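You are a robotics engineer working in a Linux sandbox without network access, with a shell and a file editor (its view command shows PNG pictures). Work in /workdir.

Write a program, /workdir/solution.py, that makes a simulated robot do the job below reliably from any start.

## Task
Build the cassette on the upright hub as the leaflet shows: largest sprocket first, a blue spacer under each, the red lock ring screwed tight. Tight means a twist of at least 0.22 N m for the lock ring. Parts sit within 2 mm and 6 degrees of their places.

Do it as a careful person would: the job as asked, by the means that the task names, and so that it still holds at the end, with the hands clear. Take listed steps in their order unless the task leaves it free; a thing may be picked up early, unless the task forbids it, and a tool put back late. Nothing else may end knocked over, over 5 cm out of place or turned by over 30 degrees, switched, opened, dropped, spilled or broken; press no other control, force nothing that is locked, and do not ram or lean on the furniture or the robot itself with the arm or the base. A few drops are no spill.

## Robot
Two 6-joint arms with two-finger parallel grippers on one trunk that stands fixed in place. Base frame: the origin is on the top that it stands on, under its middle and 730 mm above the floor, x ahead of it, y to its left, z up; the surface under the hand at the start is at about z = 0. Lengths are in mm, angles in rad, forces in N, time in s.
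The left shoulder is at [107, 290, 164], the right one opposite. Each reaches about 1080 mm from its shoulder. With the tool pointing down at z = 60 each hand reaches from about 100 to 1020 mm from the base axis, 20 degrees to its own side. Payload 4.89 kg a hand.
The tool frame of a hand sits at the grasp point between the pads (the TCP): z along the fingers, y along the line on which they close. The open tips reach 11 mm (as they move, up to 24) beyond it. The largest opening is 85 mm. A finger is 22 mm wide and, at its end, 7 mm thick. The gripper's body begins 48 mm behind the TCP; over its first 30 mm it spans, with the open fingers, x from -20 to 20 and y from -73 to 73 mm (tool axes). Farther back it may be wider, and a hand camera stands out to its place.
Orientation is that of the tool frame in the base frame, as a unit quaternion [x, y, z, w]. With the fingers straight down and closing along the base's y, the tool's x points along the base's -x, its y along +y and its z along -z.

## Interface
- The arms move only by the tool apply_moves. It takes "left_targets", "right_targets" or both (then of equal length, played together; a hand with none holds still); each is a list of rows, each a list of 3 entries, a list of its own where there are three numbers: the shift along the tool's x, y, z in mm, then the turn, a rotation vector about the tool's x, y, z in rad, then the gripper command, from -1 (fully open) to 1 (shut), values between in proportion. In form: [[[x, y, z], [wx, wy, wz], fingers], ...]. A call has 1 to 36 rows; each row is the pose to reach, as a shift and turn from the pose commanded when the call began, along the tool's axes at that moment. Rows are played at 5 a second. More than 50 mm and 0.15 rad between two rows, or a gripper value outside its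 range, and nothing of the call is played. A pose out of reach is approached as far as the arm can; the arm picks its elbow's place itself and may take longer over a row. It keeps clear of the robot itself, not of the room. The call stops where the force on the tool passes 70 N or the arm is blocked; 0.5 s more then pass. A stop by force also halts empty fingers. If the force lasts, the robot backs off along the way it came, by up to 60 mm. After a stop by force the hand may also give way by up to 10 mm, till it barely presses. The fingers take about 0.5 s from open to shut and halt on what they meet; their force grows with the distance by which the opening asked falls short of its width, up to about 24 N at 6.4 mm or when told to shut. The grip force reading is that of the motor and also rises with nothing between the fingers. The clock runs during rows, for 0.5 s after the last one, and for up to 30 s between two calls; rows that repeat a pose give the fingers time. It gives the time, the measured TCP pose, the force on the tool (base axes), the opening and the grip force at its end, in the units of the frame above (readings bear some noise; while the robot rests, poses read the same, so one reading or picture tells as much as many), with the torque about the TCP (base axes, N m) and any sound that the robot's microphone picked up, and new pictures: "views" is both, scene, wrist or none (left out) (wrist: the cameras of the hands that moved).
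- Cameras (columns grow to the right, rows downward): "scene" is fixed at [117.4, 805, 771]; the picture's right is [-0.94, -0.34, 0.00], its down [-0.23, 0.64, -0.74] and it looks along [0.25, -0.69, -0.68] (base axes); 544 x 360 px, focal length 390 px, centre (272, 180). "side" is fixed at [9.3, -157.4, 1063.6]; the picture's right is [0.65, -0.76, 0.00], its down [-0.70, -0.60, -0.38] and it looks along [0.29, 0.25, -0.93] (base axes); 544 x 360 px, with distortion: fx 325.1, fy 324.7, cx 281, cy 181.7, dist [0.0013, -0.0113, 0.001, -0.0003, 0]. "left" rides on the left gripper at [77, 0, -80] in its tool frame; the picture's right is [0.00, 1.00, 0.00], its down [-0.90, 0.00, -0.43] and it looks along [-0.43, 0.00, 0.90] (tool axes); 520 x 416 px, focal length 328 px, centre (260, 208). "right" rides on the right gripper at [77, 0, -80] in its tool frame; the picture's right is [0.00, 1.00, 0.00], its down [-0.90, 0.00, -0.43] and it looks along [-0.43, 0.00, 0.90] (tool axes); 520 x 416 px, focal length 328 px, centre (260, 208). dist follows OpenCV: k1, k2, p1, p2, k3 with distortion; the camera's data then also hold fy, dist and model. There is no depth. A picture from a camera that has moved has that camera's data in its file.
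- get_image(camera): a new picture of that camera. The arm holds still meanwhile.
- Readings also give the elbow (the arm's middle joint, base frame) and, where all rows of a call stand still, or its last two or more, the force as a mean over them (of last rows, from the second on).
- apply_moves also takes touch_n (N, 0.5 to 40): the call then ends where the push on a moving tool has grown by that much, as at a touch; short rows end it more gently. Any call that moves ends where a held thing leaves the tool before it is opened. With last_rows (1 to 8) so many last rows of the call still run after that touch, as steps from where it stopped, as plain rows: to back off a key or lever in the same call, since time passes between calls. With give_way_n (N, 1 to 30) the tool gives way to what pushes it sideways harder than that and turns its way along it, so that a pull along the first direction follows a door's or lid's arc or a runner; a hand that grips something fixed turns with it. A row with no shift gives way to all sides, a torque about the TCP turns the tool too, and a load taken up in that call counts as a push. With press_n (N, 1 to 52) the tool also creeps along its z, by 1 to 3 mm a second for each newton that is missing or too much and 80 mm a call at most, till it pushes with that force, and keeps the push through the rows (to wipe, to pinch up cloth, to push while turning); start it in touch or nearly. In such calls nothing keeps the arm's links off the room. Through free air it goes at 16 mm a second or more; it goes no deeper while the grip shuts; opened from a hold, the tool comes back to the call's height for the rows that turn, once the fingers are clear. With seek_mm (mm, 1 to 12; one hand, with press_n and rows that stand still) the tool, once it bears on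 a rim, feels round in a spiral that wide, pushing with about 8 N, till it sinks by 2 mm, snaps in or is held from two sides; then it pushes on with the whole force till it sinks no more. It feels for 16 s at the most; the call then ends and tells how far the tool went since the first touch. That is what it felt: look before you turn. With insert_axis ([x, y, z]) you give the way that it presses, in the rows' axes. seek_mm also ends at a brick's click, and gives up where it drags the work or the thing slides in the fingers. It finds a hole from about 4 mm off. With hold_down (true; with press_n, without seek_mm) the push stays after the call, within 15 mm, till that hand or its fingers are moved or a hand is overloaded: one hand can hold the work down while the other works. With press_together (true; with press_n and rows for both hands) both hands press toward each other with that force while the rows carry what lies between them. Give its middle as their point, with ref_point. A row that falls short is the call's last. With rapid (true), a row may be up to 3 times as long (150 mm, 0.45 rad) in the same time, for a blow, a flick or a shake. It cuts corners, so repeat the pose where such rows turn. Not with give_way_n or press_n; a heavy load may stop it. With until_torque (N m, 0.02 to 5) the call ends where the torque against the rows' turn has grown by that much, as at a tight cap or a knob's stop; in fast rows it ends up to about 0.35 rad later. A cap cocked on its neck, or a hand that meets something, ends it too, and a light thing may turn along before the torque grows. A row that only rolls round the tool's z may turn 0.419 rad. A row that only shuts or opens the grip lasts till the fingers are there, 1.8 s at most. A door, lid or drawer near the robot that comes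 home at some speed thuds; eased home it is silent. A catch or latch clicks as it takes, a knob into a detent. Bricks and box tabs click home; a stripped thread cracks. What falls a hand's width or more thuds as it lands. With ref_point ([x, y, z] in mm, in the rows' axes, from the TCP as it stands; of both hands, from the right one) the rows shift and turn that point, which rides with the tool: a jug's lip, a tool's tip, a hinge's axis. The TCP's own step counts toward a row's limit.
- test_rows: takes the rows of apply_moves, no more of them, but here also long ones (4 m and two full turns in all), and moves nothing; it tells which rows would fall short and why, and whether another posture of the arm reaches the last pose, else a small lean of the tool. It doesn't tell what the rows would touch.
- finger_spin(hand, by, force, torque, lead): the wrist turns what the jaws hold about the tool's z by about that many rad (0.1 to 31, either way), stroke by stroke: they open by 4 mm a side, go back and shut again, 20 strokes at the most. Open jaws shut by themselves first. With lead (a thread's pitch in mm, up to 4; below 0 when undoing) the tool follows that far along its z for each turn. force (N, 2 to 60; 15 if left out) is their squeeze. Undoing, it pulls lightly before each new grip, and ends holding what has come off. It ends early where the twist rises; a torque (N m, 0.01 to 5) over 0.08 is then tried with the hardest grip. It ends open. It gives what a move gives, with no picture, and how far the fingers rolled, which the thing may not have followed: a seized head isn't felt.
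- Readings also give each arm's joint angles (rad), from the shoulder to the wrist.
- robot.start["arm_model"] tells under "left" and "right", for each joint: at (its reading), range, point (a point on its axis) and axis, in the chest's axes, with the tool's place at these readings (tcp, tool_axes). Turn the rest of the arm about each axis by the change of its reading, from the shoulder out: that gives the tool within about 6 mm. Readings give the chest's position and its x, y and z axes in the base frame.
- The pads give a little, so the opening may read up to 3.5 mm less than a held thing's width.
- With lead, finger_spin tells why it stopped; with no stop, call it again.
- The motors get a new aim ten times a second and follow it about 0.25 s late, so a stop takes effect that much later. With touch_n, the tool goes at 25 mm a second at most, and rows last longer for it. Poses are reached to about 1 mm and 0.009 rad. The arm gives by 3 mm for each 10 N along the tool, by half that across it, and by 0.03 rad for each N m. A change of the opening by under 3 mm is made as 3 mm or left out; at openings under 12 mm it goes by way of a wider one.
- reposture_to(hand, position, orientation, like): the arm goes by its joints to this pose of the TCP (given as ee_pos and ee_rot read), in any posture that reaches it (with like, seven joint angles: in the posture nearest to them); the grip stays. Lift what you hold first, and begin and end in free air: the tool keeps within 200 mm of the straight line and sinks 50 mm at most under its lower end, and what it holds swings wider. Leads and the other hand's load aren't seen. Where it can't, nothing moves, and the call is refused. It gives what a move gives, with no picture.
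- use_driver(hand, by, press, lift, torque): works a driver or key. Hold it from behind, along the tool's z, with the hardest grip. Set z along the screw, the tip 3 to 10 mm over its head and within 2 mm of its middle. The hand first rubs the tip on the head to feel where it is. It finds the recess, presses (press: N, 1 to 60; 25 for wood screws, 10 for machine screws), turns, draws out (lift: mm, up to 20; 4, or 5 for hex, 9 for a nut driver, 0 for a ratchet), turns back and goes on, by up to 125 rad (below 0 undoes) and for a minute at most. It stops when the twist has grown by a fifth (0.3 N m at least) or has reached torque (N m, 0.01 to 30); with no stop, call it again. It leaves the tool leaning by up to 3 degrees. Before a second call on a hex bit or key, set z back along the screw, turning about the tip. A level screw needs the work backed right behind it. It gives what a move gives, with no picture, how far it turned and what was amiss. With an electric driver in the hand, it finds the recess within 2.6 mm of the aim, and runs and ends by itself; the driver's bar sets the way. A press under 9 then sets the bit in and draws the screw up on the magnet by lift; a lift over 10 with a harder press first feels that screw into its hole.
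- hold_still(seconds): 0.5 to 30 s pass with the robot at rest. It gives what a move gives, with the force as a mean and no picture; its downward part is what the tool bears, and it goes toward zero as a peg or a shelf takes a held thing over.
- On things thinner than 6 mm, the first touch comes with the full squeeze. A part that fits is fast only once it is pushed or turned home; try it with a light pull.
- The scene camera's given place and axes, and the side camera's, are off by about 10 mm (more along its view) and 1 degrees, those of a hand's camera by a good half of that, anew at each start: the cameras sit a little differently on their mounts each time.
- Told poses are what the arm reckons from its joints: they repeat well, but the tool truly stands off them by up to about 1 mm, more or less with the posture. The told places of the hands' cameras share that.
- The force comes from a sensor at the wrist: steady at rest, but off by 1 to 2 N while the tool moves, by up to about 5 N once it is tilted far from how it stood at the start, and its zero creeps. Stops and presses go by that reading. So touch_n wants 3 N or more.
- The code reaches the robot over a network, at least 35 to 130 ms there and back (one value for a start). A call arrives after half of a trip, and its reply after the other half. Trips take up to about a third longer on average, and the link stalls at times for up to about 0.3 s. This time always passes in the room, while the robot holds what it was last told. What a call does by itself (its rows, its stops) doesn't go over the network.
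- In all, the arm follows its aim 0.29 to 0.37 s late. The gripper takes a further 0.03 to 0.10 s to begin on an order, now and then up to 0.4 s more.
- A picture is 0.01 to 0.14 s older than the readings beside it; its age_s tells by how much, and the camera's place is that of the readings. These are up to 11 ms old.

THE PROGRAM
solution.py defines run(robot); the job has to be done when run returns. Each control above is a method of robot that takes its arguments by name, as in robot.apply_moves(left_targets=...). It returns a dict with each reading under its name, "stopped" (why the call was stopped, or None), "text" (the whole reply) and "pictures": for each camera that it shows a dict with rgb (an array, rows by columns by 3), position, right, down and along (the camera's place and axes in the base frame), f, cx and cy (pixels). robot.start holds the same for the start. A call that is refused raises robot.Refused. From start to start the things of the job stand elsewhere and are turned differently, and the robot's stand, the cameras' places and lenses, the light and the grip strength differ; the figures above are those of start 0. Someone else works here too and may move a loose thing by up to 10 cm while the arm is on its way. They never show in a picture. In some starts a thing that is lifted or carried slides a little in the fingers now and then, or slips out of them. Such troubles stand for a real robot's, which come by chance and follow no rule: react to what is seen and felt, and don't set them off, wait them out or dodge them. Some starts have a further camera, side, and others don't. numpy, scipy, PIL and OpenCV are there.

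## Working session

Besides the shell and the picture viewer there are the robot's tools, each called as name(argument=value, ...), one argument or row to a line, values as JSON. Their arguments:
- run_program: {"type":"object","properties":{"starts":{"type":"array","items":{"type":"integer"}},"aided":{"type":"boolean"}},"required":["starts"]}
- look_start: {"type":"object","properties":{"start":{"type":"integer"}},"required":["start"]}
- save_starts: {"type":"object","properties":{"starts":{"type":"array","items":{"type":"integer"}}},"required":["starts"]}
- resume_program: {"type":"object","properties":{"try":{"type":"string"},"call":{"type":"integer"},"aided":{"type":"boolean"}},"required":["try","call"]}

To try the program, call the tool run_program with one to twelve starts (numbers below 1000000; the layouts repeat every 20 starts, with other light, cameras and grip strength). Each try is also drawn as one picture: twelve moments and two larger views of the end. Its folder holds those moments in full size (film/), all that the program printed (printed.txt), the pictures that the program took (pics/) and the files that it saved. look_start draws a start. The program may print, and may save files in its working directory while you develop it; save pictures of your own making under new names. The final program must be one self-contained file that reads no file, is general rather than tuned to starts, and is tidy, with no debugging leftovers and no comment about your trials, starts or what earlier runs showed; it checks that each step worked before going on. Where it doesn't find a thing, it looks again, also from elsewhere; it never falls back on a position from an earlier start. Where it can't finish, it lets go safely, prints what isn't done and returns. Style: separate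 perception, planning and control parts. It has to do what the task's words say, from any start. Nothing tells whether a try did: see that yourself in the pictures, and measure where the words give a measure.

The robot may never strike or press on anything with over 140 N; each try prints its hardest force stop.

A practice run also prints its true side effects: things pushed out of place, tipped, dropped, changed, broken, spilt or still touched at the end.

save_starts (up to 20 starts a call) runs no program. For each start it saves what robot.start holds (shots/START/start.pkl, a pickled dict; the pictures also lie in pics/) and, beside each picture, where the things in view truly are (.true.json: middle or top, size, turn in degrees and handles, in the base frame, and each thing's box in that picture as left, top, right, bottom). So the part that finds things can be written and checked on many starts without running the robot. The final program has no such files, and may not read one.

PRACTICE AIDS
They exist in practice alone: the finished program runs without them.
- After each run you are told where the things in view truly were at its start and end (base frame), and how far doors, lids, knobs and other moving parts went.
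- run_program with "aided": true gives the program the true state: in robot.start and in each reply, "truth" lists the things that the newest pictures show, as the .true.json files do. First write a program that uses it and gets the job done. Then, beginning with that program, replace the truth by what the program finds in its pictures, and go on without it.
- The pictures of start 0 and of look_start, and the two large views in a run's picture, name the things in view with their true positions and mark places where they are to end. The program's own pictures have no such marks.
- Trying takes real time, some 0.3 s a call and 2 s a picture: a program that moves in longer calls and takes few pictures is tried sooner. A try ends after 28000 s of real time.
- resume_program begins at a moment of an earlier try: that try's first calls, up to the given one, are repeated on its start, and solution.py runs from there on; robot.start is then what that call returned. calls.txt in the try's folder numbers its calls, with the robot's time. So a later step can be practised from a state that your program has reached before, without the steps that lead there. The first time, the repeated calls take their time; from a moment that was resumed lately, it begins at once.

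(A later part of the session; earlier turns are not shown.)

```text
truly, at the end (base frame, mm): cassette spacer middle [270.0, 235.0, 26.0], turned -90.0 degrees; eighteen tooth sprocket middle [467.0, -40.0, 25.0], turned -90.0 degrees; cassette spacer middle [270.0, 325.0, 26.0], turned -90.0 degrees; seventeen tooth sprocket middle [263.0, -145.0, 25.0], turned -73.0 degrees; cassette spacer middle [270.0, 415.0, 26.0], turned -90.0 degrees; sixteen tooth sprocket middle [467.0, -250.0, 25.0], turned -56.0 degrees; cassette spacer middle [365.0, 235.0, 26.0], turned -90.0 degrees; fifteen tooth sprocket middle [365.0, -145.0, 25.0], turned -39.0 degrees; cassette spacer middle [365.0, 325.0, 26.0], turned -90.0 degrees; fourteen tooth sprocket middle [467.0, -145.0, 25.0], turned -22.0 degrees; cassette spacer middle [365.0, 415.0, 26.0], turned -90.0 degrees; thirteen tooth sprocket middle [263.0, -40.0, 25.0], turned -5.0 degrees; cassette spacer middle [460.0, 235.0, 26.0], turned -90.0 degrees; twelve tooth sprocket middle [365.0, -250.0, 25.0], turned 12.0 degrees; cassette spacer middle [460.0, 325.0, 26.0], turned -90.0 degrees; eleven tooth sprocket middle [365.0, -40.0, 25.0], turned 29.0 degrees
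t by 64.0 mm and 0.0 rad; no clear posture reaches the last pose from here; it does with the tool turned by [-0.471, 0.0, 0.227] rad about the base axes)", 'truth': [{'name': 'cassette spacer', 'centre': [270.0, 235.0, 26.0], 'size': [41.0, 41.0, 3.0], 'yaw': -90.0, 'tilt': 0, 'foot_top_z': [24.0, 27.0]}, {'name': 'eighteen tooth sprocket', 'centre': [467.0, -40.0, 25.0], 'size': [77.0, 77.0, 2.0], 'yaw': -90.0, 'tilt': 0, 'foot_top_z': [24.0, 26.0]}, {'name': 'cassette spacer', 'centre': [270.0, 325.0, 26.0], 'size': [41.0, 41.0, 3.0], 'yaw': -90.0, 'tilt': 0, 'foot_top_z': [24.0, 27.0]}, {'name': 'seventeen tooth sprocket', 'centre': [263.0, -145.0, 25.0], 'size': [73.0, 73.0, 2.0], 'yaw': -73.0, 'tilt': 0, 'foot_top_z': [24.0, 26.0]}, {'name': 'cassette spacer', 'centre': [270.0, 415.0, 26.0], 'size': [41.0, 41.0, 3.0], 'yaw': -90.0, 'tilt': 0, 'foot_top_z': [24.0, 27.0]}, {'name': 'sixteen tooth sprocket', 'centre': [467.0, -250.0, 25.0], 'size': [69.0, 69.0, 2.0], 'yaw': -56.0, 'tilt': 0, 'foot_top_z': [24.0, 26.0]}, {'name': 'cassette spacer', 'centre': [365.0, 235.0, 26.0], 'size': [41.0, 41.0, 3.0], 'yaw': -90.0, 'tilt': 0, 'foot_top_z': [24.0, 27.0]}, {'name': 'fifteen tooth sprocket', 'centre': [365.0, -145.0, 25.0], 'size': [65.0, 65.0, 2.0], 'yaw': -39.0, 'tilt': 0, 'foot_top_z': [24.0, 26.0]}, {'name': 'cassette spacer', 'centre': [365.0, 325.0, 26.0], 'size': [41.0, 41.0, 3.0], 'yaw': -90.0, 'tilt': 0, 'foot_top_z': [24.0, 27.0]}, {'name': 'fourteen tooth sprocket', 'centre': [467.0, -145.0, 25.0], 'size': [61.0, 61.0, 2.0], 'yaw': -22.0, 'tilt': 0, 'foot_top_z': [24.0, 26.0]}, {'name': 'cassette spacer', 'centre': [365.0, 415.0, 26.0], 'size': [41.0, 41.0, 3.0], 'yaw': -90.0, 'tilt': 0, 'foot_top_z': [24.0, 27.0]}, {'name': 'thirteen tooth sprocket', 'centre':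 [263.0, -40.0, 25.0], 'size': [57.0, 57.0, 2.0], 'yaw': -5.0, 'tilt': 0, 'foot_top_z': [24.0, 26.0]}, {'name': 'cassette spacer', 'centre': [460.0, 235.0, 26.0], 'size': [41.0, 41.0, 3.0], 'yaw': -90.0, 'tilt': 0, 'foot_top_z': [24.0, 27.0]}, {'name': 'twelve tooth sprocket', 'centre': [365.0, -250.0, 25.0], 'size': [53.0, 53.0, 2.0], 'yaw': 12.0, 'tilt': 0, 'foot_top_z': [24.0, 26.0]}, {'name': 'cassette spacer', 'centre': [460.0, 325.0, 26.0], 'size': [41.0, 41.0, 3.0], 'yaw': -90.0, 'tilt': 0, 'foot_top_z': [24.0, 27.0]}, {'name': 'eleven tooth sprocket', 'centre': [365.0, -40.0, 25.0], 'size': [49.0, 49.0, 2.0], 'yaw': 29.0, 'tilt': 0, 'foot_top_z': [24.0, 26.0]}], 'pictures': {}}

start 5: the program ran to its end; ended at 48 s after 38 calls; force stops 0; side effects: none; picture: runs/011_start5/film.png
truly, at the start (base frame, mm): cassette spacer middle [220.0, 235.0, 26.0], turned -90.0 degrees; eighteen tooth sprocket middle [417.0, -40.0, 25.0], turned -90.0 degrees; cassette spacer middle [220.0, 325.0, 26.0], turned -90.0 degrees; seventeen tooth sprocket middle [213.0, -145.0, 25.0], turned -73.0 degrees; cassette spacer middle [220.0, 415.0, 26.0], turned -90.0 degrees; sixteen tooth sprocket middle [417.0, -250.0, 25.0], turned -56.0 degrees; cassette spacer middle [315.0, 235.0, 26.0], turned -90.0 degrees; fifteen tooth sprocket middle [315.0, -145.0, 25.0], turned -39.0 degrees; cassette spacer middle [315.0, 325.0, 26.0], turned -90.0 degrees; fourteen tooth sprocket middle [417.0, -145.0, 25.0], turned -22.0 degrees; cassette spacer middle [315.0, 415.0, 26.0], turned -90.0 degrees; thirteen tooth sprocket middle [213.0, -40.0, 25.0], turned -5.0 degrees; twelve tooth sprocket middle [315.0, -250.0, 25.0], turned 12.0 degrees; cassette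 spacer middle [410.0, 325.0, 26.0], turned -90.0 degrees; eleven tooth sprocket middle [315.0, -40.0, 25.0], turned 29.0 degrees; lock ring middle [401.0, 499.0, 15.0], turned 137.0 degrees
truly, at the end (base frame, mm): cassette spacer middle [220.0, 235.0, 26.0], turned -90.0 degrees; eighteen tooth sprocket middle [417.0, -40.0, 25.0], turned -90.0 degrees; cassette spacer middle [220.0, 325.0, 26.0], turned -90.0 degrees; seventeen tooth sprocket middle [213.0, -145.0, 25.0], turned -73.0 degrees; cassette spacer middle [220.0, 415.0, 26.0], turned -90.0 degrees; sixteen tooth sprocket middle [417.0, -250.0, 25.0], turned -56.0 degrees; cassette spacer middle [315.0, 235.0, 26.0], turned -90.0 degrees; fifteen tooth sprocket middle [315.0, -145.0, 25.0], turned -39.0 degrees; cassette spacer middle [315.0, 325.0, 26.0], turned -90.0 degrees; fourteen tooth sprocket middle [417.0, -145.0, 25.0], turned -22.0 degrees; cassette spacer middle [315.0, 415.0, 26.0], turned -90.0 degrees; thirteen tooth sprocket middle [213.0, -40.0, 25.0], turned -5.0 degrees; cassette spacer middle [410.0, 235.0, 26.0], turned -90.0 degrees; twelve tooth sprocket middle [315.0, -250.0, 25.0], turned 12.0 degrees; cassette spacer middle [410.0, 325.0, 26.0], turned -90.0 degrees; eleven tooth sprocket middle [315.0, -40.0, 25.0], turned 29.0 degrees
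 102.0 mm and 0.0 rad; no clear posture reaches the last pose from here; it does with the tool turned by [-0.332, -0.367, 0.157] rad about the base axes)", 'truth': [{'name': 'cassette spacer', 'centre': [220.0, 235.0, 26.0], 'size': [41.0, 41.0, 3.0], 'yaw': -90.0, 'tilt': 0, 'foot_top_z': [24.0, 27.0]}, {'name': 'eighteen tooth sprocket', 'centre': [417.0, -40.0, 25.0], 'size': [77.0, 77.0, 2.0], 'yaw': -90.0, 'tilt': 0, 'foot_top_z': [24.0, 26.0]}, {'name': 'cassette spacer', 'centre': [220.0, 325.0, 26.0], 'size': [41.0, 41.0, 3.0], 'yaw': -90.0, 'tilt': 0, 'foot_top_z': [24.0, 27.0]}, {'name': 'seventeen tooth sprocket', 'centre': [213.0, -145.0, 25.0], 'size': [73.0, 73.0, 2.0], 'yaw': -73.0, 'tilt': 0, 'foot_top_z': [24.0, 26.0]}, {'name': 'cassette spacer', 'centre': [220.0, 415.0, 26.0], 'size': [41.0, 41.0, 3.0], 'yaw': -90.0, 'tilt': 0, 'foot_top_z': [24.0, 27.0]}, {'name': 'sixteen tooth sprocket', 'centre': [417.0, -250.0, 25.0], 'size': [69.0, 69.0, 2.0], 'yaw': -56.0, 'tilt': 0, 'foot_top_z': [24.0, 26.0]}, {'name': 'cassette spacer', 'centre': [315.0, 235.0, 26.0], 'size': [41.0, 41.0, 3.0], 'yaw': -90.0, 'tilt': 0, 'foot_top_z': [24.0, 27.0]}, {'name': 'fifteen tooth sprocket', 'centre': [315.0, -145.0, 25.0], 'size': [65.0, 65.0, 2.0], 'yaw': -39.0, 'tilt': 0, 'foot_top_z': [24.0, 26.0]}, {'name': 'cassette spacer', 'centre': [315.0, 325.0, 26.0], 'size': [41.0, 41.0, 3.0], 'yaw': -90.0, 'tilt': 0, 'foot_top_z': [24.0, 27.0]}, {'name': 'fourteen tooth sprocket', 'centre': [417.0, -145.0, 25.0], 'size': [61.0, 61.0, 2.0], 'yaw': -22.0, 'tilt': 0, 'foot_top_z': [24.0, 26.0]}, {'name': 'cassette spacer', 'centre': [315.0, 415.0, 26.0], 'size': [41.0, 41.0, 3.0], 'yaw': -90.0, 'tilt': 0, 'foot_top_z': [24.0, 27.0]}, {'name': 'thirteen tooth sprocket', 'centre':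 [213.0, -40.0, 25.0], 'size': [57.0, 57.0, 2.0], 'yaw': -5.0, 'tilt': 0, 'foot_top_z': [24.0, 26.0]}, {'name': 'cassette spacer', 'centre': [410.0, 235.0, 26.0], 'size': [41.0, 41.0, 3.0], 'yaw': -90.0, 'tilt': 0, 'foot_top_z': [24.0, 27.0]}, {'name': 'twelve tooth sprocket', 'centre': [315.0, -250.0, 25.0], 'size': [53.0, 53.0, 2.0], 'yaw': 12.0, 'tilt': 0, 'foot_top_z': [24.0, 26.0]}, {'name': 'cassette spacer', 'centre': [410.0, 325.0, 26.0], 'size': [41.0, 41.0, 3.0], 'yaw': -90.0, 'tilt': 0, 'foot_top_z': [24.0, 27.0]}, {'name': 'eleven tooth sprocket', 'centre': [315.0, -40.0, 25.0], 'size': [49.0, 49.0, 2.0], 'yaw': 29.0, 'tilt': 0, 'foot_top_z': [24.0, 26.0]}], 'pictures': {}}

start 6: the program ran to its end; ended at 47 s after 38 calls; force stops 0; side effects: none; picture: runs/011_start6/film.png
truly, at the start (base frame, mm): cassette spacer middle [270.0, 235.0, 26.0], turned -90.0 degrees; eighteen tooth sprocket middle [467.0, -40.0, 25.0], turned -90.0 degrees; cassette spacer middle [270.0, 325.0, 26.0], turned -90.0 degrees; seventeen tooth sprocket middle [263.0, -145.0, 25.0], turned -73.0 degrees; cassette spacer middle [270.0, 415.0, 26.0], turned -90.0 degrees; sixteen tooth sprocket middle [467.0, -250.0, 25.0], turned -56.0 degrees; cassette spacer middle [365.0, 235.0, 26.0], turned -90.0 degrees; fifteen tooth sprocket middle [365.0, -145.0, 25.0], turned -39.0 degrees; cassette spacer middle [365.0, 325.0, 26.0], turned -90.0 degrees; fourteen tooth sprocket middle [467.0, -145.0, 25.0], turned -22.0 degrees; cassette spacer middle [365.0, 415.0, 26.0], turned -90.0 degrees; cassette spacer middle [460.0, 235.0, 26.0], turned -90.0 degrees; twelve tooth sprocket middle [365.0, -250.0, 25.0], turned 12.0 degrees; cassette spacer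 middle [460.0, 325.0, 26.0], turned -90.0 degrees; eleven tooth sprocket middle [365.0, -40.0, 25.0], turned 29.0 degrees; lock ring middle [404.0, 506.0, 12.0], turned 170.0 degrees
truly, at the end (base frame, mm): cassette spacer middle [270.0, 235.0, 26.0], turned -90.0 degrees; eighteen tooth sprocket middle [467.0, -40.0, 25.0], turned -90.0 degrees; cassette spacer middle [270.0, 325.0, 26.0], turned -90.0 degrees; seventeen tooth sprocket middle [263.0, -145.0, 25.0], turned -73.0 degrees; cassette spacer middle [270.0, 415.0, 26.0], turned -90.0 degrees; sixteen tooth sprocket middle [467.0, -250.0, 25.0], turned -56.0 degrees; cassette spacer middle [365.0, 235.0, 26.0], turned -90.0 degrees; fifteen tooth sprocket middle [365.0, -145.0, 25.0], turned -39.0 degrees; cassette spacer middle [365.0, 325.0, 26.0], turned -90.0 degrees; fourteen tooth sprocket middle [467.0, -145.0, 25.0], turned -22.0 degrees; cassette spacer middle [365.0, 415.0, 26.0], turned -90.0 degrees; thirteen tooth sprocket middle [263.0, -40.0, 25.0], turned -5.0 degrees; cassette spacer middle [460.0, 235.0, 26.0], turned -90.0 degrees; twelve tooth sprocket middle [365.0, -250.0, 25.0], turned 12.0 degrees; cassette spacer middle [460.0, 325.0, 26.0], turned -90.0 degrees; eleven tooth sprocket middle [365.0, -40.0, 25.0], turned 29.0 degrees
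t by 64.0 mm and 0.0 rad; no clear posture reaches the last pose from here; it does with the tool turned by [-0.471, 0.0, 0.227] rad about the base axes)", 'truth': [{'name': 'cassette spacer', 'centre': [270.0, 235.0, 26.0], 'size': [41.0, 41.0, 3.0], 'yaw': -90.0, 'tilt': 0, 'foot_top_z': [24.0, 27.0]}, {'name': 'eighteen tooth sprocket', 'centre': [467.0, -40.0, 25.0], 'size': [77.0, 77.0, 2.0], 'yaw': -90.0, 'tilt': 0, 'foot_top_z': [24.0, 26.0]}, {'name': 'cassette spacer', 'centre': [270.0, 325.0, 26.0], 'size': [41.0, 41.0, 3.0], 'yaw': -90.0, 'tilt': 0, 'foot_top_z': [24.0, 27.0]}, {'name': 'seventeen tooth sprocket', 'centre': [263.0, -145.0, 25.0], 'size': [73.0, 73.0, 2.0], 'yaw': -73.0, 'tilt': 0, 'foot_top_z': [24.0, 26.0]}, {'name': 'cassette spacer', 'centre': [270.0, 415.0, 26.0], 'size': [41.0, 41.0, 3.0], 'yaw': -90.0, 'tilt': 0, 'foot_top_z': [24.0, 27.0]}, {'name': 'sixteen tooth sprocket', 'centre': [467.0, -250.0, 25.0], 'size': [69.0, 69.0, 2.0], 'yaw': -56.0, 'tilt': 0, 'foot_top_z': [24.0, 26.0]}, {'name': 'cassette spacer', 'centre': [365.0, 235.0, 26.0], 'size': [41.0, 41.0, 3.0], 'yaw': -90.0, 'tilt': 0, 'foot_top_z': [24.0, 27.0]}, {'name': 'fifteen tooth sprocket', 'centre': [365.0, -145.0, 25.0], 'size': [65.0, 65.0, 2.0], 'yaw': -39.0, 'tilt': 0, 'foot_top_z': [24.0, 26.0]}, {'name': 'cassette spacer', 'centre': [365.0, 325.0, 26.0], 'size': [41.0, 41.0, 3.0], 'yaw': -90.0, 'tilt': 0, 'foot_top_z': [24.0, 27.0]}, {'name': 'fourteen tooth sprocket', 'centre': [467.0, -145.0, 25.0], 'size': [61.0, 61.0, 2.0], 'yaw': -22.0, 'tilt': 0, 'foot_top_z': [24.0, 26.0]}, {'name': 'cassette spacer', 'centre': [365.0, 415.0, 26.0], 'size': [41.0, 41.0, 3.0], 'yaw': -90.0, 'tilt': 0, 'foot_top_z': [24.0, 27.0]}, {'name': 'thirteen tooth sprocket', 'centre':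 [263.0, -40.0, 25.0], 'size': [57.0, 57.0, 2.0], 'yaw': -5.0, 'tilt': 0, 'foot_top_z': [24.0, 26.0]}, {'name': 'cassette spacer', 'centre': [460.0, 235.0, 26.0], 'size': [41.0, 41.0, 3.0], 'yaw': -90.0, 'tilt': 0, 'foot_top_z': [24.0, 27.0]}, {'name': 'twelve tooth sprocket', 'centre': [365.0, -250.0, 25.0], 'size': [53.0, 53.0, 2.0], 'yaw': 12.0, 'tilt': 0, 'foot_top_z': [24.0, 26.0]}, {'name': 'cassette spacer', 'centre': [460.0, 325.0, 26.0], 'size': [41.0, 41.0, 3.0], 'yaw': -90.0, 'tilt': 0, 'foot_top_z': [24.0, 27.0]}, {'name': 'eleven tooth sprocket', 'centre': [365.0, -40.0, 25.0], 'size': [49.0, 49.0, 2.0], 'yaw': 29.0, 'tilt': 0, 'foot_top_z': [24.0, 26.0]}], 'pictures': {}}

start 7: the program ran to its end; ended at 50 s after 38 calls; force stops 0; side effects: none; picture: runs/011_start7/film.png
truly, at the start (base frame, mm): cassette spacer middle [220.0, 235.0, 26.0], turned -90.0 degrees; eighteen tooth sprocket middle [417.0, -40.0, 25.0], turned -90.0 degrees; cassette spacer middle [220.0, 325.0, 26.0], turned -90.0 degrees; seventeen tooth sprocket middle [213.0, -145.0, 25.0], turned -73.0 degrees; cassette spacer middle [220.0, 415.0, 26.0], turned -90.0 degrees; sixteen tooth sprocket middle [417.0, -250.0, 25.0], turned -56.0 degrees; cassette spacer middle [315.0, 235.0, 26.0], turned -90.0 degrees; fifteen tooth sprocket middle [315.0, -145.0, 25.0], turned -39.0 degrees; cassette spacer middle [315.0, 325.0, 26.0], turned -90.0 degrees; fourteen tooth sprocket middle [417.0, -145.0, 25.0], turned -22.0 degrees; cassette spacer middle [315.0, 415.0, 26.0], turned -90.0 degrees; thirteen tooth sprocket middle [213.0, -40.0, 25.0], turned -5.0 degrees; cassette spacer middle [410.0, 235.0, 26.0], turned -90.0 degrees; twelve tooth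 sprocket middle [315.0, -250.0, 25.0], turned 12.0 degrees; cassette spacer middle [410.0, 325.0, 26.0], turned -90.0 degrees; eleven tooth sprocket middle [315.0, -40.0, 25.0], turned 29.0 degrees
truly, at the end (base frame, mm): cassette spacer middle [220.0, 235.0, 26.0], turned -90.0 degrees; eighteen tooth sprocket middle [417.0, -40.0, 25.0], turned -90.0 degrees; cassette spacer middle [220.0, 325.0, 26.0], turned -90.0 degrees; seventeen tooth sprocket middle [213.0, -145.0, 25.0], turned -73.0 degrees; cassette spacer middle [220.0, 415.0, 26.0], turned -90.0 degrees; sixteen tooth sprocket middle [417.0, -250.0, 25.0], turned -56.0 degrees; cassette spacer middle [315.0, 235.0, 26.0], turned -90.0 degrees; fifteen tooth sprocket middle [315.0, -145.0, 25.0], turned -39.0 degrees; cassette spacer middle [315.0, 325.0, 26.0], turned -90.0 degrees; fourteen tooth sprocket middle [417.0, -145.0, 25.0], turned -22.0 degrees; cassette spacer middle [315.0, 415.0, 26.0], turned -90.0 degrees; thirteen tooth sprocket middle [213.0, -40.0, 25.0], turned -5.0 degrees; cassette spacer middle [410.0, 235.0, 26.0], turned -90.0 degrees; twelve tooth sprocket middle [315.0, -250.0, 25.0], turned 12.0 degrees; cassette spacer middle [410.0, 325.0, 26.0], turned -90.0 degrees; eleven tooth sprocket middle [315.0, -40.0, 25.0], turned 29.0 degrees
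 102.0 mm and 0.0 rad; no clear posture reaches the last pose from here; it does with the tool turned by [-0.332, -0.367, 0.157] rad about the base axes)", 'truth': [{'name': 'cassette spacer', 'centre': [220.0, 235.0, 26.0], 'size': [41.0, 41.0, 3.0], 'yaw': -90.0, 'tilt': 0, 'foot_top_z': [24.0, 27.0]}, {'name': 'eighteen tooth sprocket', 'centre': [417.0, -40.0, 25.0], 'size': [77.0, 77.0, 2.0], 'yaw': -90.0, 'tilt': 0, 'foot_top_z': [24.0, 26.0]}, {'name': 'cassette spacer', 'centre': [220.0, 325.0, 26.0], 'size': [41.0, 41.0, 3.0], 'yaw': -90.0, 'tilt': 0, 'foot_top_z': [24.0, 27.0]}, {'name': 'seventeen tooth sprocket', 'centre': [213.0, -145.0, 25.0], 'size': [73.0, 73.0, 2.0], 'yaw': -73.0, 'tilt': 0, 'foot_top_z': [24.0, 26.0]}, {'name': 'cassette spacer', 'centre': [220.0, 415.0, 26.0], 'size': [41.0, 41.0, 3.0], 'yaw': -90.0, 'tilt': 0, 'foot_top_z': [24.0, 27.0]}, {'name': 'sixteen tooth sprocket', 'centre': [417.0, -250.0, 25.0], 'size': [69.0, 69.0, 2.0], 'yaw': -56.0, 'tilt': 0, 'foot_top_z': [24.0, 26.0]}, {'name': 'cassette spacer', 'centre': [315.0, 235.0, 26.0], 'size': [41.0, 41.0, 3.0], 'yaw': -90.0, 'tilt': 0, 'foot_top_z': [24.0, 27.0]}, {'name': 'fifteen tooth sprocket', 'centre': [315.0, -145.0, 25.0], 'size': [65.0, 65.0, 2.0], 'yaw': -39.0, 'tilt': 0, 'foot_top_z': [24.0, 26.0]}, {'name': 'cassette spacer', 'centre': [315.0, 325.0, 26.0], 'size': [41.0, 41.0, 3.0], 'yaw': -90.0, 'tilt': 0, 'foot_top_z': [24.0, 27.0]}, {'name': 'fourteen tooth sprocket', 'centre': [417.0, -145.0, 25.0], 'size': [61.0, 61.0, 2.0], 'yaw': -22.0, 'tilt': 0, 'foot_top_z': [24.0, 26.0]}, {'name': 'cassette spacer', 'centre': [315.0, 415.0, 26.0], 'size': [41.0, 41.0, 3.0], 'yaw': -90.0, 'tilt': 0, 'foot_top_z': [24.0, 27.0]}, {'name': 'thirteen tooth sprocket', 'centre':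 [213.0, -40.0, 25.0], 'size': [57.0, 57.0, 2.0], 'yaw': -5.0, 'tilt': 0, 'foot_top_z': [24.0, 26.0]}, {'name': 'cassette spacer', 'centre': [410.0, 235.0, 26.0], 'size': [41.0, 41.0, 3.0], 'yaw': -90.0, 'tilt': 0, 'foot_top_z': [24.0, 27.0]}, {'name': 'twelve tooth sprocket', 'centre': [315.0, -250.0, 25.0], 'size': [53.0, 53.0, 2.0], 'yaw': 12.0, 'tilt': 0, 'foot_top_z': [24.0, 26.0]}, {'name': 'cassette spacer', 'centre': [410.0, 325.0, 26.0], 'size': [41.0, 41.0, 3.0], 'yaw': -90.0, 'tilt': 0, 'foot_top_z': [24.0, 27.0]}, {'name': 'eleven tooth sprocket', 'centre': [315.0, -40.0, 25.0], 'size': [49.0, 49.0, 2.0], 'yaw': 29.0, 'tilt': 0, 'foot_top_z': [24.0, 26.0]}], 'pictures': {}}

start 10: the program ran to its end; ended at 47 s after 38 calls; force stops 0; side effects: none; picture: runs/011_start10/film.png
truly, at the start (base frame, mm): cassette spacer middle [220.0, 235.0, 26.0], turned -90.0 degrees; eighteen tooth sprocket middle [417.0, -40.0, 25.0], turned -90.0 degrees; cassette spacer middle [220.0, 325.0, 26.0], turned -90.0 degrees; seventeen tooth sprocket middle [213.0, -145.0, 25.0], turned -73.0 degrees; cassette spacer middle [220.0, 415.0, 26.0], turned -90.0 degrees; sixteen tooth sprocket middle [417.0, -250.0, 25.0], turned -56.0 degrees; cassette spacer middle [315.0, 235.0, 26.0], turned -90.0 degrees; fifteen tooth sprocket middle [315.0, -145.0, 25.0], turned -39.0 degrees; cassette spacer middle [315.0, 325.0, 26.0], turned -90.0 degrees; fourteen tooth sprocket middle [417.0, -145.0, 25.0], turned -22.0 degrees; cassette spacer middle [315.0, 415.0, 26.0], turned -90.0 degrees; thirteen tooth sprocket middle [213.0, -40.0, 25.0], turned -5.0 degrees; cassette spacer middle [410.0, 235.0, 26.0], turned -90.0 degrees; twelve tooth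 sprocket middle [315.0, -250.0, 25.0], turned 12.0 degrees; cassette spacer middle [410.0, 325.0, 26.0], turned -90.0 degrees; eleven tooth sprocket middle [315.0, -40.0, 25.0], turned 29.0 degrees
truly, at the end (base frame, mm): cassette spacer middle [220.0, 235.0, 26.0], turned -90.0 degrees; eighteen tooth sprocket middle [417.0, -40.0, 25.0], turned -90.0 degrees; cassette spacer middle [220.0, 325.0, 26.0], turned -90.0 degrees; seventeen tooth sprocket middle [213.0, -145.0, 25.0], turned -73.0 degrees; cassette spacer middle [220.0, 415.0, 26.0], turned -90.0 degrees; sixteen tooth sprocket middle [417.0, -250.0, 25.0], turned -56.0 degrees; cassette spacer middle [315.0, 235.0, 26.0], turned -90.0 degrees; fifteen tooth sprocket middle [315.0, -145.0, 25.0], turned -39.0 degrees; cassette spacer middle [315.0, 325.0, 26.0], turned -90.0 degrees; fourteen tooth sprocket middle [417.0, -145.0, 25.0], turned -22.0 degrees; cassette spacer middle [315.0, 415.0, 26.0], turned -90.0 degrees; thirteen tooth sprocket middle [213.0, -40.0, 25.0], turned -5.0 degrees; cassette spacer middle [410.0, 235.0, 26.0], turned -90.0 degrees; twelve tooth sprocket middle [315.0, -250.0, 25.0], turned 12.0 degrees; cassette spacer middle [410.0, 325.0, 26.0], turned -90.0 degrees; eleven tooth sprocket middle [315.0, -40.0, 25.0], turned 29.0 degrees
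 102.0 mm and 0.0 rad; no clear posture reaches the last pose from here; it does with the tool turned by [-0.332, -0.367, 0.157] rad about the base axes)", 'truth': [{'name': 'cassette spacer', 'centre': [220.0, 235.0, 26.0], 'size': [41.0, 41.0, 3.0], 'yaw': -90.0, 'tilt': 0, 'foot_top_z': [24.0, 27.0]}, {'name': 'eighteen tooth sprocket', 'centre': [417.0, -40.0, 25.0], 'size': [77.0, 77.0, 2.0], 'yaw': -90.0, 'tilt': 0, 'foot_top_z': [24.0, 26.0]}, {'name': 'cassette spacer', 'centre': [220.0, 325.0, 26.0], 'size': [41.0, 41.0, 3.0], 'yaw': -90.0, 'tilt': 0, 'foot_top_z': [24.0, 27.0]}, {'name': 'seventeen tooth sprocket', 'centre': [213.0, -145.0, 25.0], 'size': [73.0, 73.0, 2.0], 'yaw': -73.0, 'tilt': 0, 'foot_top_z': [24.0, 26.0]}, {'name': 'cassette spacer', 'centre': [220.0, 415.0, 26.0], 'size': [41.0, 41.0, 3.0], 'yaw': -90.0, 'tilt': 0, 'foot_top_z': [24.0, 27.0]}, {'name': 'sixteen tooth sprocket', 'centre': [417.0, -250.0, 25.0], 'size': [69.0, 69.0, 2.0], 'yaw': -56.0, 'tilt': 0, 'foot_top_z': [24.0, 26.0]}, {'name': 'cassette spacer', 'centre': [315.0, 235.0, 26.0], 'size': [41.0, 41.0, 3.0], 'yaw': -90.0, 'tilt': 0, 'foot_top_z': [24.0, 27.0]}, {'name': 'fifteen tooth sprocket', 'centre': [315.0, -145.0, 25.0], 'size': [65.0, 65.0, 2.0], 'yaw': -39.0, 'tilt': 0, 'foot_top_z': [24.0, 26.0]}, {'name': 'cassette spacer', 'centre': [315.0, 325.0, 26.0], 'size': [41.0, 41.0, 3.0], 'yaw': -90.0, 'tilt': 0, 'foot_top_z': [24.0, 27.0]}, {'name': 'fourteen tooth sprocket', 'centre': [417.0, -145.0, 25.0], 'size': [61.0, 61.0, 2.0], 'yaw': -22.0, 'tilt': 0, 'foot_top_z': [24.0, 26.0]}, {'name': 'cassette spacer', 'centre': [315.0, 415.0, 26.0], 'size': [41.0, 41.0, 3.0], 'yaw': -90.0, 'tilt': 0, 'foot_top_z': [24.0, 27.0]}, {'name': 'thirteen tooth sprocket', 'centre':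 [213.0, -40.0, 25.0], 'size': [57.0, 57.0, 2.0], 'yaw': -5.0, 'tilt': 0, 'foot_top_z': [24.0, 26.0]}, {'name': 'cassette spacer', 'centre': [410.0, 235.0, 26.0], 'size': [41.0, 41.0, 3.0], 'yaw': -90.0, 'tilt': 0, 'foot_top_z': [24.0, 27.0]}, {'name': 'twelve tooth sprocket', 'centre': [315.0, -250.0, 25.0], 'size': [53.0, 53.0, 2.0], 'yaw': 12.0, 'tilt': 0, 'foot_top_z': [24.0, 26.0]}, {'name': 'cassette spacer', 'centre': [410.0, 325.0, 26.0], 'size': [41.0, 41.0, 3.0], 'yaw': -90.0, 'tilt': 0, 'foot_top_z': [24.0, 27.0]}, {'name': 'eleven tooth sprocket', 'centre': [315.0, -40.0, 25.0], 'size': [49.0, 49.0, 2.0], 'yaw': 29.0, 'tilt': 0, 'foot_top_z': [24.0, 26.0]}], 'pictures': {}}

start 12: the program ran to its end; ended at 48 s after 38 calls; force stops 0; side effects: none; picture: runs/011_start12/film.png
truly, at the start (base frame, mm): cassette spacer middle [220.0, 235.0, 26.0], turned -90.0 degrees; eighteen tooth sprocket middle [417.0, -40.0, 25.0], turned -90.0 degrees; cassette spacer middle [220.0, 325.0, 26.0], turned -90.0 degrees; seventeen tooth sprocket middle [213.0, -145.0, 25.0], turned -73.0 degrees; cassette spacer middle [220.0, 415.0, 26.0], turned -90.0 degrees; sixteen tooth sprocket middle [417.0, -250.0, 25.0], turned -56.0 degrees; cassette spacer middle [315.0, 235.0, 26.0], turned -90.0 degrees; fifteen tooth sprocket middle [315.0, -145.0, 25.0], turned -39.0 degrees; cassette spacer middle [315.0, 325.0, 26.0], turned -90.0 degrees; fourteen tooth sprocket middle [417.0, -145.0, 25.0], turned -22.0 degrees; cassette spacer middle [315.0, 415.0, 26.0], turned -90.0 degrees; thirteen tooth sprocket middle [213.0, -40.0, 25.0], turned -5.0 degrees; cassette spacer middle [410.0, 235.0, 26.0], turned -90.0 degrees; twelve tooth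 sprocket middle [315.0, -250.0, 25.0], turned 12.0 degrees; cassette spacer middle [410.0, 325.0, 26.0], turned -90.0 degrees; eleven tooth sprocket middle [315.0, -40.0, 25.0], turned 29.0 degrees
truly, at the end (base frame, mm): cassette spacer middle [220.0, 235.0, 26.0], turned -90.0 degrees; eighteen tooth sprocket middle [417.0, -40.0, 25.0], turned -90.0 degrees; cassette spacer middle [220.0, 325.0, 26.0], turned -90.0 degrees; seventeen tooth sprocket middle [213.0, -145.0, 25.0], turned -73.0 degrees; cassette spacer middle [220.0, 415.0, 26.0], turned -90.0 degrees; sixteen tooth sprocket middle [417.0, -250.0, 25.0], turned -56.0 degrees; cassette spacer middle [315.0, 235.0, 26.0], turned -90.0 degrees; fifteen tooth sprocket middle [315.0, -145.0, 25.0], turned -39.0 degrees; cassette spacer middle [315.0, 325.0, 26.0], turned -90.0 degrees; fourteen tooth sprocket middle [417.0, -145.0, 25.0], turned -22.0 degrees; cassette spacer middle [315.0, 415.0, 26.0], turned -90.0 degrees; thirteen tooth sprocket middle [213.0, -40.0, 25.0], turned -5.0 degrees; cassette spacer middle [410.0, 235.0, 26.0], turned -90.0 degrees; twelve tooth sprocket middle [315.0, -250.0, 25.0], turned 12.0 degrees; cassette spacer middle [410.0, 325.0, 26.0], turned -90.0 degrees; eleven tooth sprocket middle [315.0, -40.0, 25.0], turned 29.0 degrees
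 102.0 mm and 0.0 rad; no clear posture reaches the last pose from here; it does with the tool turned by [-0.332, -0.367, 0.157] rad about the base axes)", 'truth': [{'name': 'cassette spacer', 'centre': [220.0, 235.0, 26.0], 'size': [41.0, 41.0, 3.0], 'yaw': -90.0, 'tilt': 0, 'foot_top_z': [24.0, 27.0]}, {'name': 'eighteen tooth sprocket', 'centre': [417.0, -40.0, 25.0], 'size': [77.0, 77.0, 2.0], 'yaw': -90.0, 'tilt': 0, 'foot_top_z': [24.0, 26.0]}, {'name': 'cassette spacer', 'centre': [220.0, 325.0, 26.0], 'size': [41.0, 41.0, 3.0], 'yaw': -90.0, 'tilt': 0, 'foot_top_z': [24.0, 27.0]}, {'name': 'seventeen tooth sprocket', 'centre': [213.0, -145.0, 25.0], 'size': [73.0, 73.0, 2.0], 'yaw': -73.0, 'tilt': 0, 'foot_top_z': [24.0, 26.0]}, {'name': 'cassette spacer', 'centre': [220.0, 415.0, 26.0], 'size': [41.0, 41.0, 3.0], 'yaw': -90.0, 'tilt': 0, 'foot_top_z': [24.0, 27.0]}, {'name': 'sixteen tooth sprocket', 'centre': [417.0, -250.0, 25.0], 'size': [69.0, 69.0, 2.0], 'yaw': -56.0, 'tilt': 0, 'foot_top_z': [24.0, 26.0]}, {'name': 'cassette spacer', 'centre': [315.0, 235.0, 26.0], 'size': [41.0, 41.0, 3.0], 'yaw': -90.0, 'tilt': 0, 'foot_top_z': [24.0, 27.0]}, {'name': 'fifteen tooth sprocket', 'centre': [315.0, -145.0, 25.0], 'size': [65.0, 65.0, 2.0], 'yaw': -39.0, 'tilt': 0, 'foot_top_z': [24.0, 26.0]}, {'name': 'cassette spacer', 'centre': [315.0, 325.0, 26.0], 'size': [41.0, 41.0, 3.0], 'yaw': -90.0, 'tilt': 0, 'foot_top_z': [24.0, 27.0]}, {'name': 'fourteen tooth sprocket', 'centre': [417.0, -145.0, 25.0], 'size': [61.0, 61.0, 2.0], 'yaw': -22.0, 'tilt': 0, 'foot_top_z': [24.0, 26.0]}, {'name': 'cassette spacer', 'centre': [315.0, 415.0, 26.0], 'size': [41.0, 41.0, 3.0], 'yaw': -90.0, 'tilt': 0, 'foot_top_z': [24.0, 27.0]}, {'name': 'thirteen tooth sprocket', 'centre':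 [213.0, -40.0, 25.0], 'size': [57.0, 57.0, 2.0], 'yaw': -5.0, 'tilt': 0, 'foot_top_z': [24.0, 26.0]}, {'name': 'cassette spacer', 'centre': [410.0, 235.0, 26.0], 'size': [41.0, 41.0, 3.0], 'yaw': -90.0, 'tilt': 0, 'foot_top_z': [24.0, 27.0]}, {'name': 'twelve tooth sprocket', 'centre': [315.0, -250.0, 25.0], 'size': [53.0, 53.0, 2.0], 'yaw': 12.0, 'tilt': 0, 'foot_top_z': [24.0, 26.0]}, {'name': 'cassette spacer', 'centre': [410.0, 325.0, 26.0], 'size': [41.0, 41.0, 3.0], 'yaw': -90.0, 'tilt': 0, 'foot_top_z': [24.0, 27.0]}, {'name': 'eleven tooth sprocket', 'centre': [315.0, -40.0, 25.0], 'size': [49.0, 49.0, 2.0], 'yaw': 29.0, 'tilt': 0, 'foot_top_z': [24.0, 26.0]}], 'pictures': {}}

start 13: the program ran to its end; ended at 48 s after 38 calls; force stops 0; side effects: none; picture: runs/011_start13/film.png
truly, at the start (base frame, mm): cassette spacer middle [220.0, 235.0, 26.0], turned -90.0 degrees; eighteen tooth sprocket middle [417.0, -40.0, 25.0], turned -90.0 degrees; cassette spacer middle [220.0, 325.0, 26.0], turned -90.0 degrees; seventeen tooth sprocket middle [213.0, -145.0, 25.0], turned -73.0 degrees; cassette spacer middle [220.0, 415.0, 26.0], turned -90.0 degrees; sixteen tooth sprocket middle [417.0, -250.0, 25.0], turned -56.0 degrees; cassette spacer middle [315.0, 235.0, 26.0], turned -90.0 degrees; fifteen tooth sprocket middle [315.0, -145.0, 25.0], turned -39.0 degrees; cassette spacer middle [315.0, 325.0, 26.0], turned -90.0 degrees; fourteen tooth sprocket middle [417.0, -145.0, 25.0], turned -22.0 degrees; cassette spacer middle [315.0, 415.0, 26.0], turned -90.0 degrees; thirteen tooth sprocket middle [213.0, -40.0, 25.0], turned -5.0 degrees; cassette spacer middle [410.0, 235.0, 26.0], turned -90.0 degrees; twelve tooth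 sprocket middle [315.0, -250.0, 25.0], turned 12.0 degrees; cassette spacer middle [410.0, 325.0, 26.0], turned -90.0 degrees; eleven tooth sprocket middle [315.0, -40.0, 25.0], turned 29.0 degrees
truly, at the end (base frame, mm): cassette spacer middle [220.0, 235.0, 26.0], turned -90.0 degrees; eighteen tooth sprocket middle [417.0, -40.0, 25.0], turned -90.0 degrees; cassette spacer middle [220.0, 325.0, 26.0], turned -90.0 degrees; seventeen tooth sprocket middle [213.0, -145.0, 25.0], turned -73.0 degrees; cassette spacer middle [220.0, 415.0, 26.0], turned -90.0 degrees; sixteen tooth sprocket middle [417.0, -250.0, 25.0], turned -56.0 degrees; cassette spacer middle [315.0, 235.0, 26.0], turned -90.0 degrees; fifteen tooth sprocket middle [315.0, -145.0, 25.0], turned -39.0 degrees; cassette spacer middle [315.0, 325.0, 26.0], turned -90.0 degrees; fourteen tooth sprocket middle [417.0, -145.0, 25.0], turned -22.0 degrees; cassette spacer middle [315.0, 415.0, 26.0], turned -90.0 degrees; thirteen tooth sprocket middle [213.0, -40.0, 25.0], turned -5.0 degrees; cassette spacer middle [410.0, 235.0, 26.0], turned -90.0 degrees; twelve tooth sprocket middle [315.0, -250.0, 25.0], turned 12.0 degrees; cassette spacer middle [410.0, 325.0, 26.0], turned -90.0 degrees; eleven tooth sprocket middle [315.0, -40.0, 25.0], turned 29.0 degrees
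 102.0 mm and 0.0 rad; no clear posture reaches the last pose from here; it does with the tool turned by [-0.332, -0.367, 0.157] rad about the base axes)", 'truth': [{'name': 'cassette spacer', 'centre': [220.0, 235.0, 26.0], 'size': [41.0, 41.0, 3.0], 'yaw': -90.0, 'tilt': 0, 'foot_top_z': [24.0, 27.0]}, {'name': 'eighteen tooth sprocket', 'centre': [417.0, -40.0, 25.0], 'size': [77.0, 77.0, 2.0], 'yaw': -90.0, 'tilt': 0, 'foot_top_z': [24.0, 26.0]}, {'name': 'cassette spacer', 'centre': [220.0, 325.0, 26.0], 'size': [41.0, 41.0, 3.0], 'yaw': -90.0, 'tilt': 0, 'foot_top_z': [24.0, 27.0]}, {'name': 'seventeen tooth sprocket', 'centre': [213.0, -145.0, 25.0], 'size': [73.0, 73.0, 2.0], 'yaw': -73.0, 'tilt': 0, 'foot_top_z': [24.0, 26.0]}, {'name': 'cassette spacer', 'centre': [220.0, 415.0, 26.0], 'size': [41.0, 41.0, 3.0], 'yaw': -90.0, 'tilt': 0, 'foot_top_z': [24.0, 27.0]}, {'name': 'sixteen tooth sprocket', 'centre': [417.0, -250.0, 25.0], 'size': [69.0, 69.0, 2.0], 'yaw': -56.0, 'tilt': 0, 'foot_top_z': [24.0, 26.0]}, {'name': 'cassette spacer', 'centre': [315.0, 235.0, 26.0], 'size': [41.0, 41.0, 3.0], 'yaw': -90.0, 'tilt': 0, 'foot_top_z': [24.0, 27.0]}, {'name': 'fifteen tooth sprocket', 'centre': [315.0, -145.0, 25.0], 'size': [65.0, 65.0, 2.0], 'yaw': -39.0, 'tilt': 0, 'foot_top_z': [24.0, 26.0]}, {'name': 'cassette spacer', 'centre': [315.0, 325.0, 26.0], 'size': [41.0, 41.0, 3.0], 'yaw': -90.0, 'tilt': 0, 'foot_top_z': [24.0, 27.0]}, {'name': 'fourteen tooth sprocket', 'centre': [417.0, -145.0, 25.0], 'size': [61.0, 61.0, 2.0], 'yaw': -22.0, 'tilt': 0, 'foot_top_z': [24.0, 26.0]}, {'name': 'cassette spacer', 'centre': [315.0, 415.0, 26.0], 'size': [41.0, 41.0, 3.0], 'yaw': -90.0, 'tilt': 0, 'foot_top_z': [24.0, 27.0]}, {'name': 'thirteen tooth sprocket', 'centre':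 [213.0, -40.0, 25.0], 'size': [57.0, 57.0, 2.0], 'yaw': -5.0, 'tilt': 0, 'foot_top_z': [24.0, 26.0]}, {'name': 'cassette spacer', 'centre': [410.0, 235.0, 26.0], 'size': [41.0, 41.0, 3.0], 'yaw': -90.0, 'tilt': 0, 'foot_top_z': [24.0, 27.0]}, {'name': 'twelve tooth sprocket', 'centre': [315.0, -250.0, 25.0], 'size': [53.0, 53.0, 2.0], 'yaw': 12.0, 'tilt': 0, 'foot_top_z': [24.0, 26.0]}, {'name': 'cassette spacer', 'centre': [410.0, 325.0, 26.0], 'size': [41.0, 41.0, 3.0], 'yaw': -90.0, 'tilt': 0, 'foot_top_z': [24.0, 27.0]}, {'name': 'eleven tooth sprocket', 'centre': [315.0, -40.0, 25.0], 'size': [49.0, 49.0, 2.0], 'yaw': 29.0, 'tilt': 0, 'foot_top_z': [24.0, 26.0]}], 'pictures': {}}

start 15: the program ran to its end; ended at 48 s after 38 calls; force stops 0; side effects: none; picture: runs/011_start15/film.png
truly, at the start (base frame, mm): cassette spacer middle [220.0, 235.0, 26.0], turned -90.0 degrees; eighteen tooth sprocket middle [417.0, -40.0, 25.0], turned -90.0 degrees; cassette spacer middle [220.0, 325.0, 26.0], turned -90.0 degrees; seventeen tooth sprocket middle [213.0, -145.0, 25.0], turned -73.0 degrees; cassette spacer middle [220.0, 415.0, 26.0], turned -90.0 degrees; sixteen tooth sprocket middle [417.0, -250.0, 25.0], turned -56.0 degrees; cassette spacer middle [315.0, 235.0, 26.0], turned -90.0 degrees; fifteen tooth sprocket middle [315.0, -145.0, 25.0], turned -39.0 degrees; cassette spacer middle [315.0, 325.0, 26.0], turned -90.0 degrees; fourteen tooth sprocket middle [417.0, -145.0, 25.0], turned -22.0 degrees; cassette spacer middle [315.0, 415.0, 26.0], turned -90.0 degrees; thirteen tooth sprocket middle [213.0, -40.0, 25.0], turned -5.0 degrees; cassette spacer middle [410.0, 235.0, 26.0], turned -90.0 degrees; twelve tooth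 sprocket middle [315.0, -250.0, 25.0], turned 12.0 degrees; cassette spacer middle [410.0, 325.0, 26.0], turned -90.0 degrees; eleven tooth sprocket middle [315.0, -40.0, 25.0], turned 29.0 degrees
truly, at the end (base frame, mm): cassette spacer middle [220.0, 235.0, 26.0], turned -90.0 degrees; eighteen tooth sprocket middle [417.0, -40.0, 25.0], turned -90.0 degrees; cassette spacer middle [220.0, 325.0, 26.0], turned -90.0 degrees; seventeen tooth sprocket middle [213.0, -145.0, 25.0], turned -73.0 degrees; cassette spacer middle [220.0, 415.0, 26.0], turned -90.0 degrees; sixteen tooth sprocket middle [417.0, -250.0, 25.0], turned -56.0 degrees; cassette spacer middle [315.0, 235.0, 26.0], turned -90.0 degrees; fifteen tooth sprocket middle [315.0, -145.0, 25.0], turned -39.0 degrees; cassette spacer middle [315.0, 325.0, 26.0], turned -90.0 degrees; fourteen tooth sprocket middle [417.0, -145.0, 25.0], turned -22.0 degrees; cassette spacer middle [315.0, 415.0, 26.0], turned -90.0 degrees; thirteen tooth sprocket middle [213.0, -40.0, 25.0], turned -5.0 degrees; cassette spacer middle [410.0, 235.0, 26.0], turned -90.0 degrees; twelve tooth sprocket middle [315.0, -250.0, 25.0], turned 12.0 degrees; cassette spacer middle [410.0, 325.0, 26.0], turned -90.0 degrees; eleven tooth sprocket middle [315.0, -40.0, 25.0], turned 29.0 degrees
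 102.0 mm and 0.0 rad; no clear posture reaches the last pose from here; it does with the tool turned by [-0.332, -0.367, 0.157] rad about the base axes)", 'truth': [{'name': 'cassette spacer', 'centre': [220.0, 235.0, 26.0], 'size': [41.0, 41.0, 3.0], 'yaw': -90.0, 'tilt': 0, 'foot_top_z': [24.0, 27.0]}, {'name': 'eighteen tooth sprocket', 'centre': [417.0, -40.0, 25.0], 'size': [77.0, 77.0, 2.0], 'yaw': -90.0, 'tilt': 0, 'foot_top_z': [24.0, 26.0]}, {'name': 'cassette spacer', 'centre': [220.0, 325.0, 26.0], 'size': [41.0, 41.0, 3.0], 'yaw': -90.0, 'tilt': 0, 'foot_top_z': [24.0, 27.0]}, {'name': 'seventeen tooth sprocket', 'centre': [213.0, -145.0, 25.0], 'size': [73.0, 73.0, 2.0], 'yaw': -73.0, 'tilt': 0, 'foot_top_z': [24.0, 26.0]}, {'name': 'cassette spacer', 'centre': [220.0, 415.0, 26.0], 'size': [41.0, 41.0, 3.0], 'yaw': -90.0, 'tilt': 0, 'foot_top_z': [24.0, 27.0]}, {'name': 'sixteen tooth sprocket', 'centre': [417.0, -250.0, 25.0], 'size': [69.0, 69.0, 2.0], 'yaw': -56.0, 'tilt': 0, 'foot_top_z': [24.0, 26.0]}, {'name': 'cassette spacer', 'centre': [315.0, 235.0, 26.0], 'size': [41.0, 41.0, 3.0], 'yaw': -90.0, 'tilt': 0, 'foot_top_z': [24.0, 27.0]}, {'name': 'fifteen tooth sprocket', 'centre': [315.0, -145.0, 25.0], 'size': [65.0, 65.0, 2.0], 'yaw': -39.0, 'tilt': 0, 'foot_top_z': [24.0, 26.0]}, {'name': 'cassette spacer', 'centre': [315.0, 325.0, 26.0], 'size': [41.0, 41.0, 3.0], 'yaw': -90.0, 'tilt': 0, 'foot_top_z': [24.0, 27.0]}, {'name': 'fourteen tooth sprocket', 'centre': [417.0, -145.0, 25.0], 'size': [61.0, 61.0, 2.0], 'yaw': -22.0, 'tilt': 0, 'foot_top_z': [24.0, 26.0]}, {'name': 'cassette spacer', 'centre': [315.0, 415.0, 26.0], 'size': [41.0, 41.0, 3.0], 'yaw': -90.0, 'tilt': 0, 'foot_top_z': [24.0, 27.0]}, {'name': 'thirteen tooth sprocket', 'centre':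 [213.0, -40.0, 25.0], 'size': [57.0, 57.0, 2.0], 'yaw': -5.0, 'tilt': 0, 'foot_top_z': [24.0, 26.0]}, {'name': 'cassette spacer', 'centre': [410.0, 235.0, 26.0], 'size': [41.0, 41.0, 3.0], 'yaw': -90.0, 'tilt': 0, 'foot_top_z': [24.0, 27.0]}, {'name': 'twelve tooth sprocket', 'centre': [315.0, -250.0, 25.0], 'size': [53.0, 53.0, 2.0], 'yaw': 12.0, 'tilt': 0, 'foot_top_z': [24.0, 26.0]}, {'name': 'cassette spacer', 'centre': [410.0, 325.0, 26.0], 'size': [41.0, 41.0, 3.0], 'yaw': -90.0, 'tilt': 0, 'foot_top_z': [24.0, 27.0]}, {'name': 'eleven tooth sprocket', 'centre': [315.0, -40.0, 25.0], 'size': [49.0, 49.0, 2.0], 'yaw': 29.0, 'tilt': 0, 'foot_top_z': [24.0, 26.0]}], 'pictures': {}}

start 16: the program ran to its end; ended at 49 s after 38 calls; force stops 0; side effects: none; picture: runs/011_start16/film.png
truly, at the start (base frame, mm): cassette spacer middle [220.0, 235.0, 26.0], turned -90.0 degrees; eighteen tooth sprocket middle [417.0, -40.0, 25.0], turned -90.0 degrees; cassette spacer middle [220.0, 325.0, 26.0], turned -90.0 degrees; seventeen tooth sprocket middle [213.0, -145.0, 25.0], turned -73.0 degrees; cassette spacer middle [220.0, 415.0, 26.0], turned -90.0 degrees; sixteen tooth sprocket middle [417.0, -250.0, 25.0], turned -56.0 degrees; cassette spacer middle [315.0, 235.0, 26.0], turned -90.0 degrees; fifteen tooth sprocket middle [315.0, -145.0, 25.0], turned -39.0 degrees; cassette spacer middle [315.0, 325.0, 26.0], turned -90.0 degrees; fourteen tooth sprocket middle [417.0, -145.0, 25.0], turned -22.0 degrees; cassette spacer middle [315.0, 415.0, 26.0], turned -90.0 degrees; thirteen tooth sprocket middle [213.0, -40.0, 25.0], turned -5.0 degrees; cassette spacer middle [410.0, 235.0, 26.0], turned -90.0 degrees; twelve tooth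 sprocket middle [315.0, -250.0, 25.0], turned 12.0 degrees; cassette spacer middle [410.0, 325.0, 26.0], turned -90.0 degrees; eleven tooth sprocket middle [315.0, -40.0, 25.0], turned 29.0 degrees
truly, at the end (base frame, mm): cassette spacer middle [220.0, 235.0, 26.0], turned -90.0 degrees; eighteen tooth sprocket middle [417.0, -40.0, 25.0], turned -90.0 degrees; cassette spacer middle [220.0, 325.0, 26.0], turned -90.0 degrees; seventeen tooth sprocket middle [213.0, -145.0, 25.0], turned -73.0 degrees; cassette spacer middle [220.0, 415.0, 26.0], turned -90.0 degrees; sixteen tooth sprocket middle [417.0, -250.0, 25.0], turned -56.0 degrees; cassette spacer middle [315.0, 235.0, 26.0], turned -90.0 degrees; fifteen tooth sprocket middle [315.0, -145.0, 25.0], turned -39.0 degrees; cassette spacer middle [315.0, 325.0, 26.0], turned -90.0 degrees; fourteen tooth sprocket middle [417.0, -145.0, 25.0], turned -22.0 degrees; cassette spacer middle [315.0, 415.0, 26.0], turned -90.0 degrees; thirteen tooth sprocket middle [213.0, -40.0, 25.0], turned -5.0 degrees; cassette spacer middle [410.0, 235.0, 26.0], turned -90.0 degrees; twelve tooth sprocket middle [315.0, -250.0, 25.0], turned 12.0 degrees; cassette spacer middle [410.0, 325.0, 26.0], turned -90.0 degrees; eleven tooth sprocket middle [315.0, -40.0, 25.0], turned 29.0 degrees
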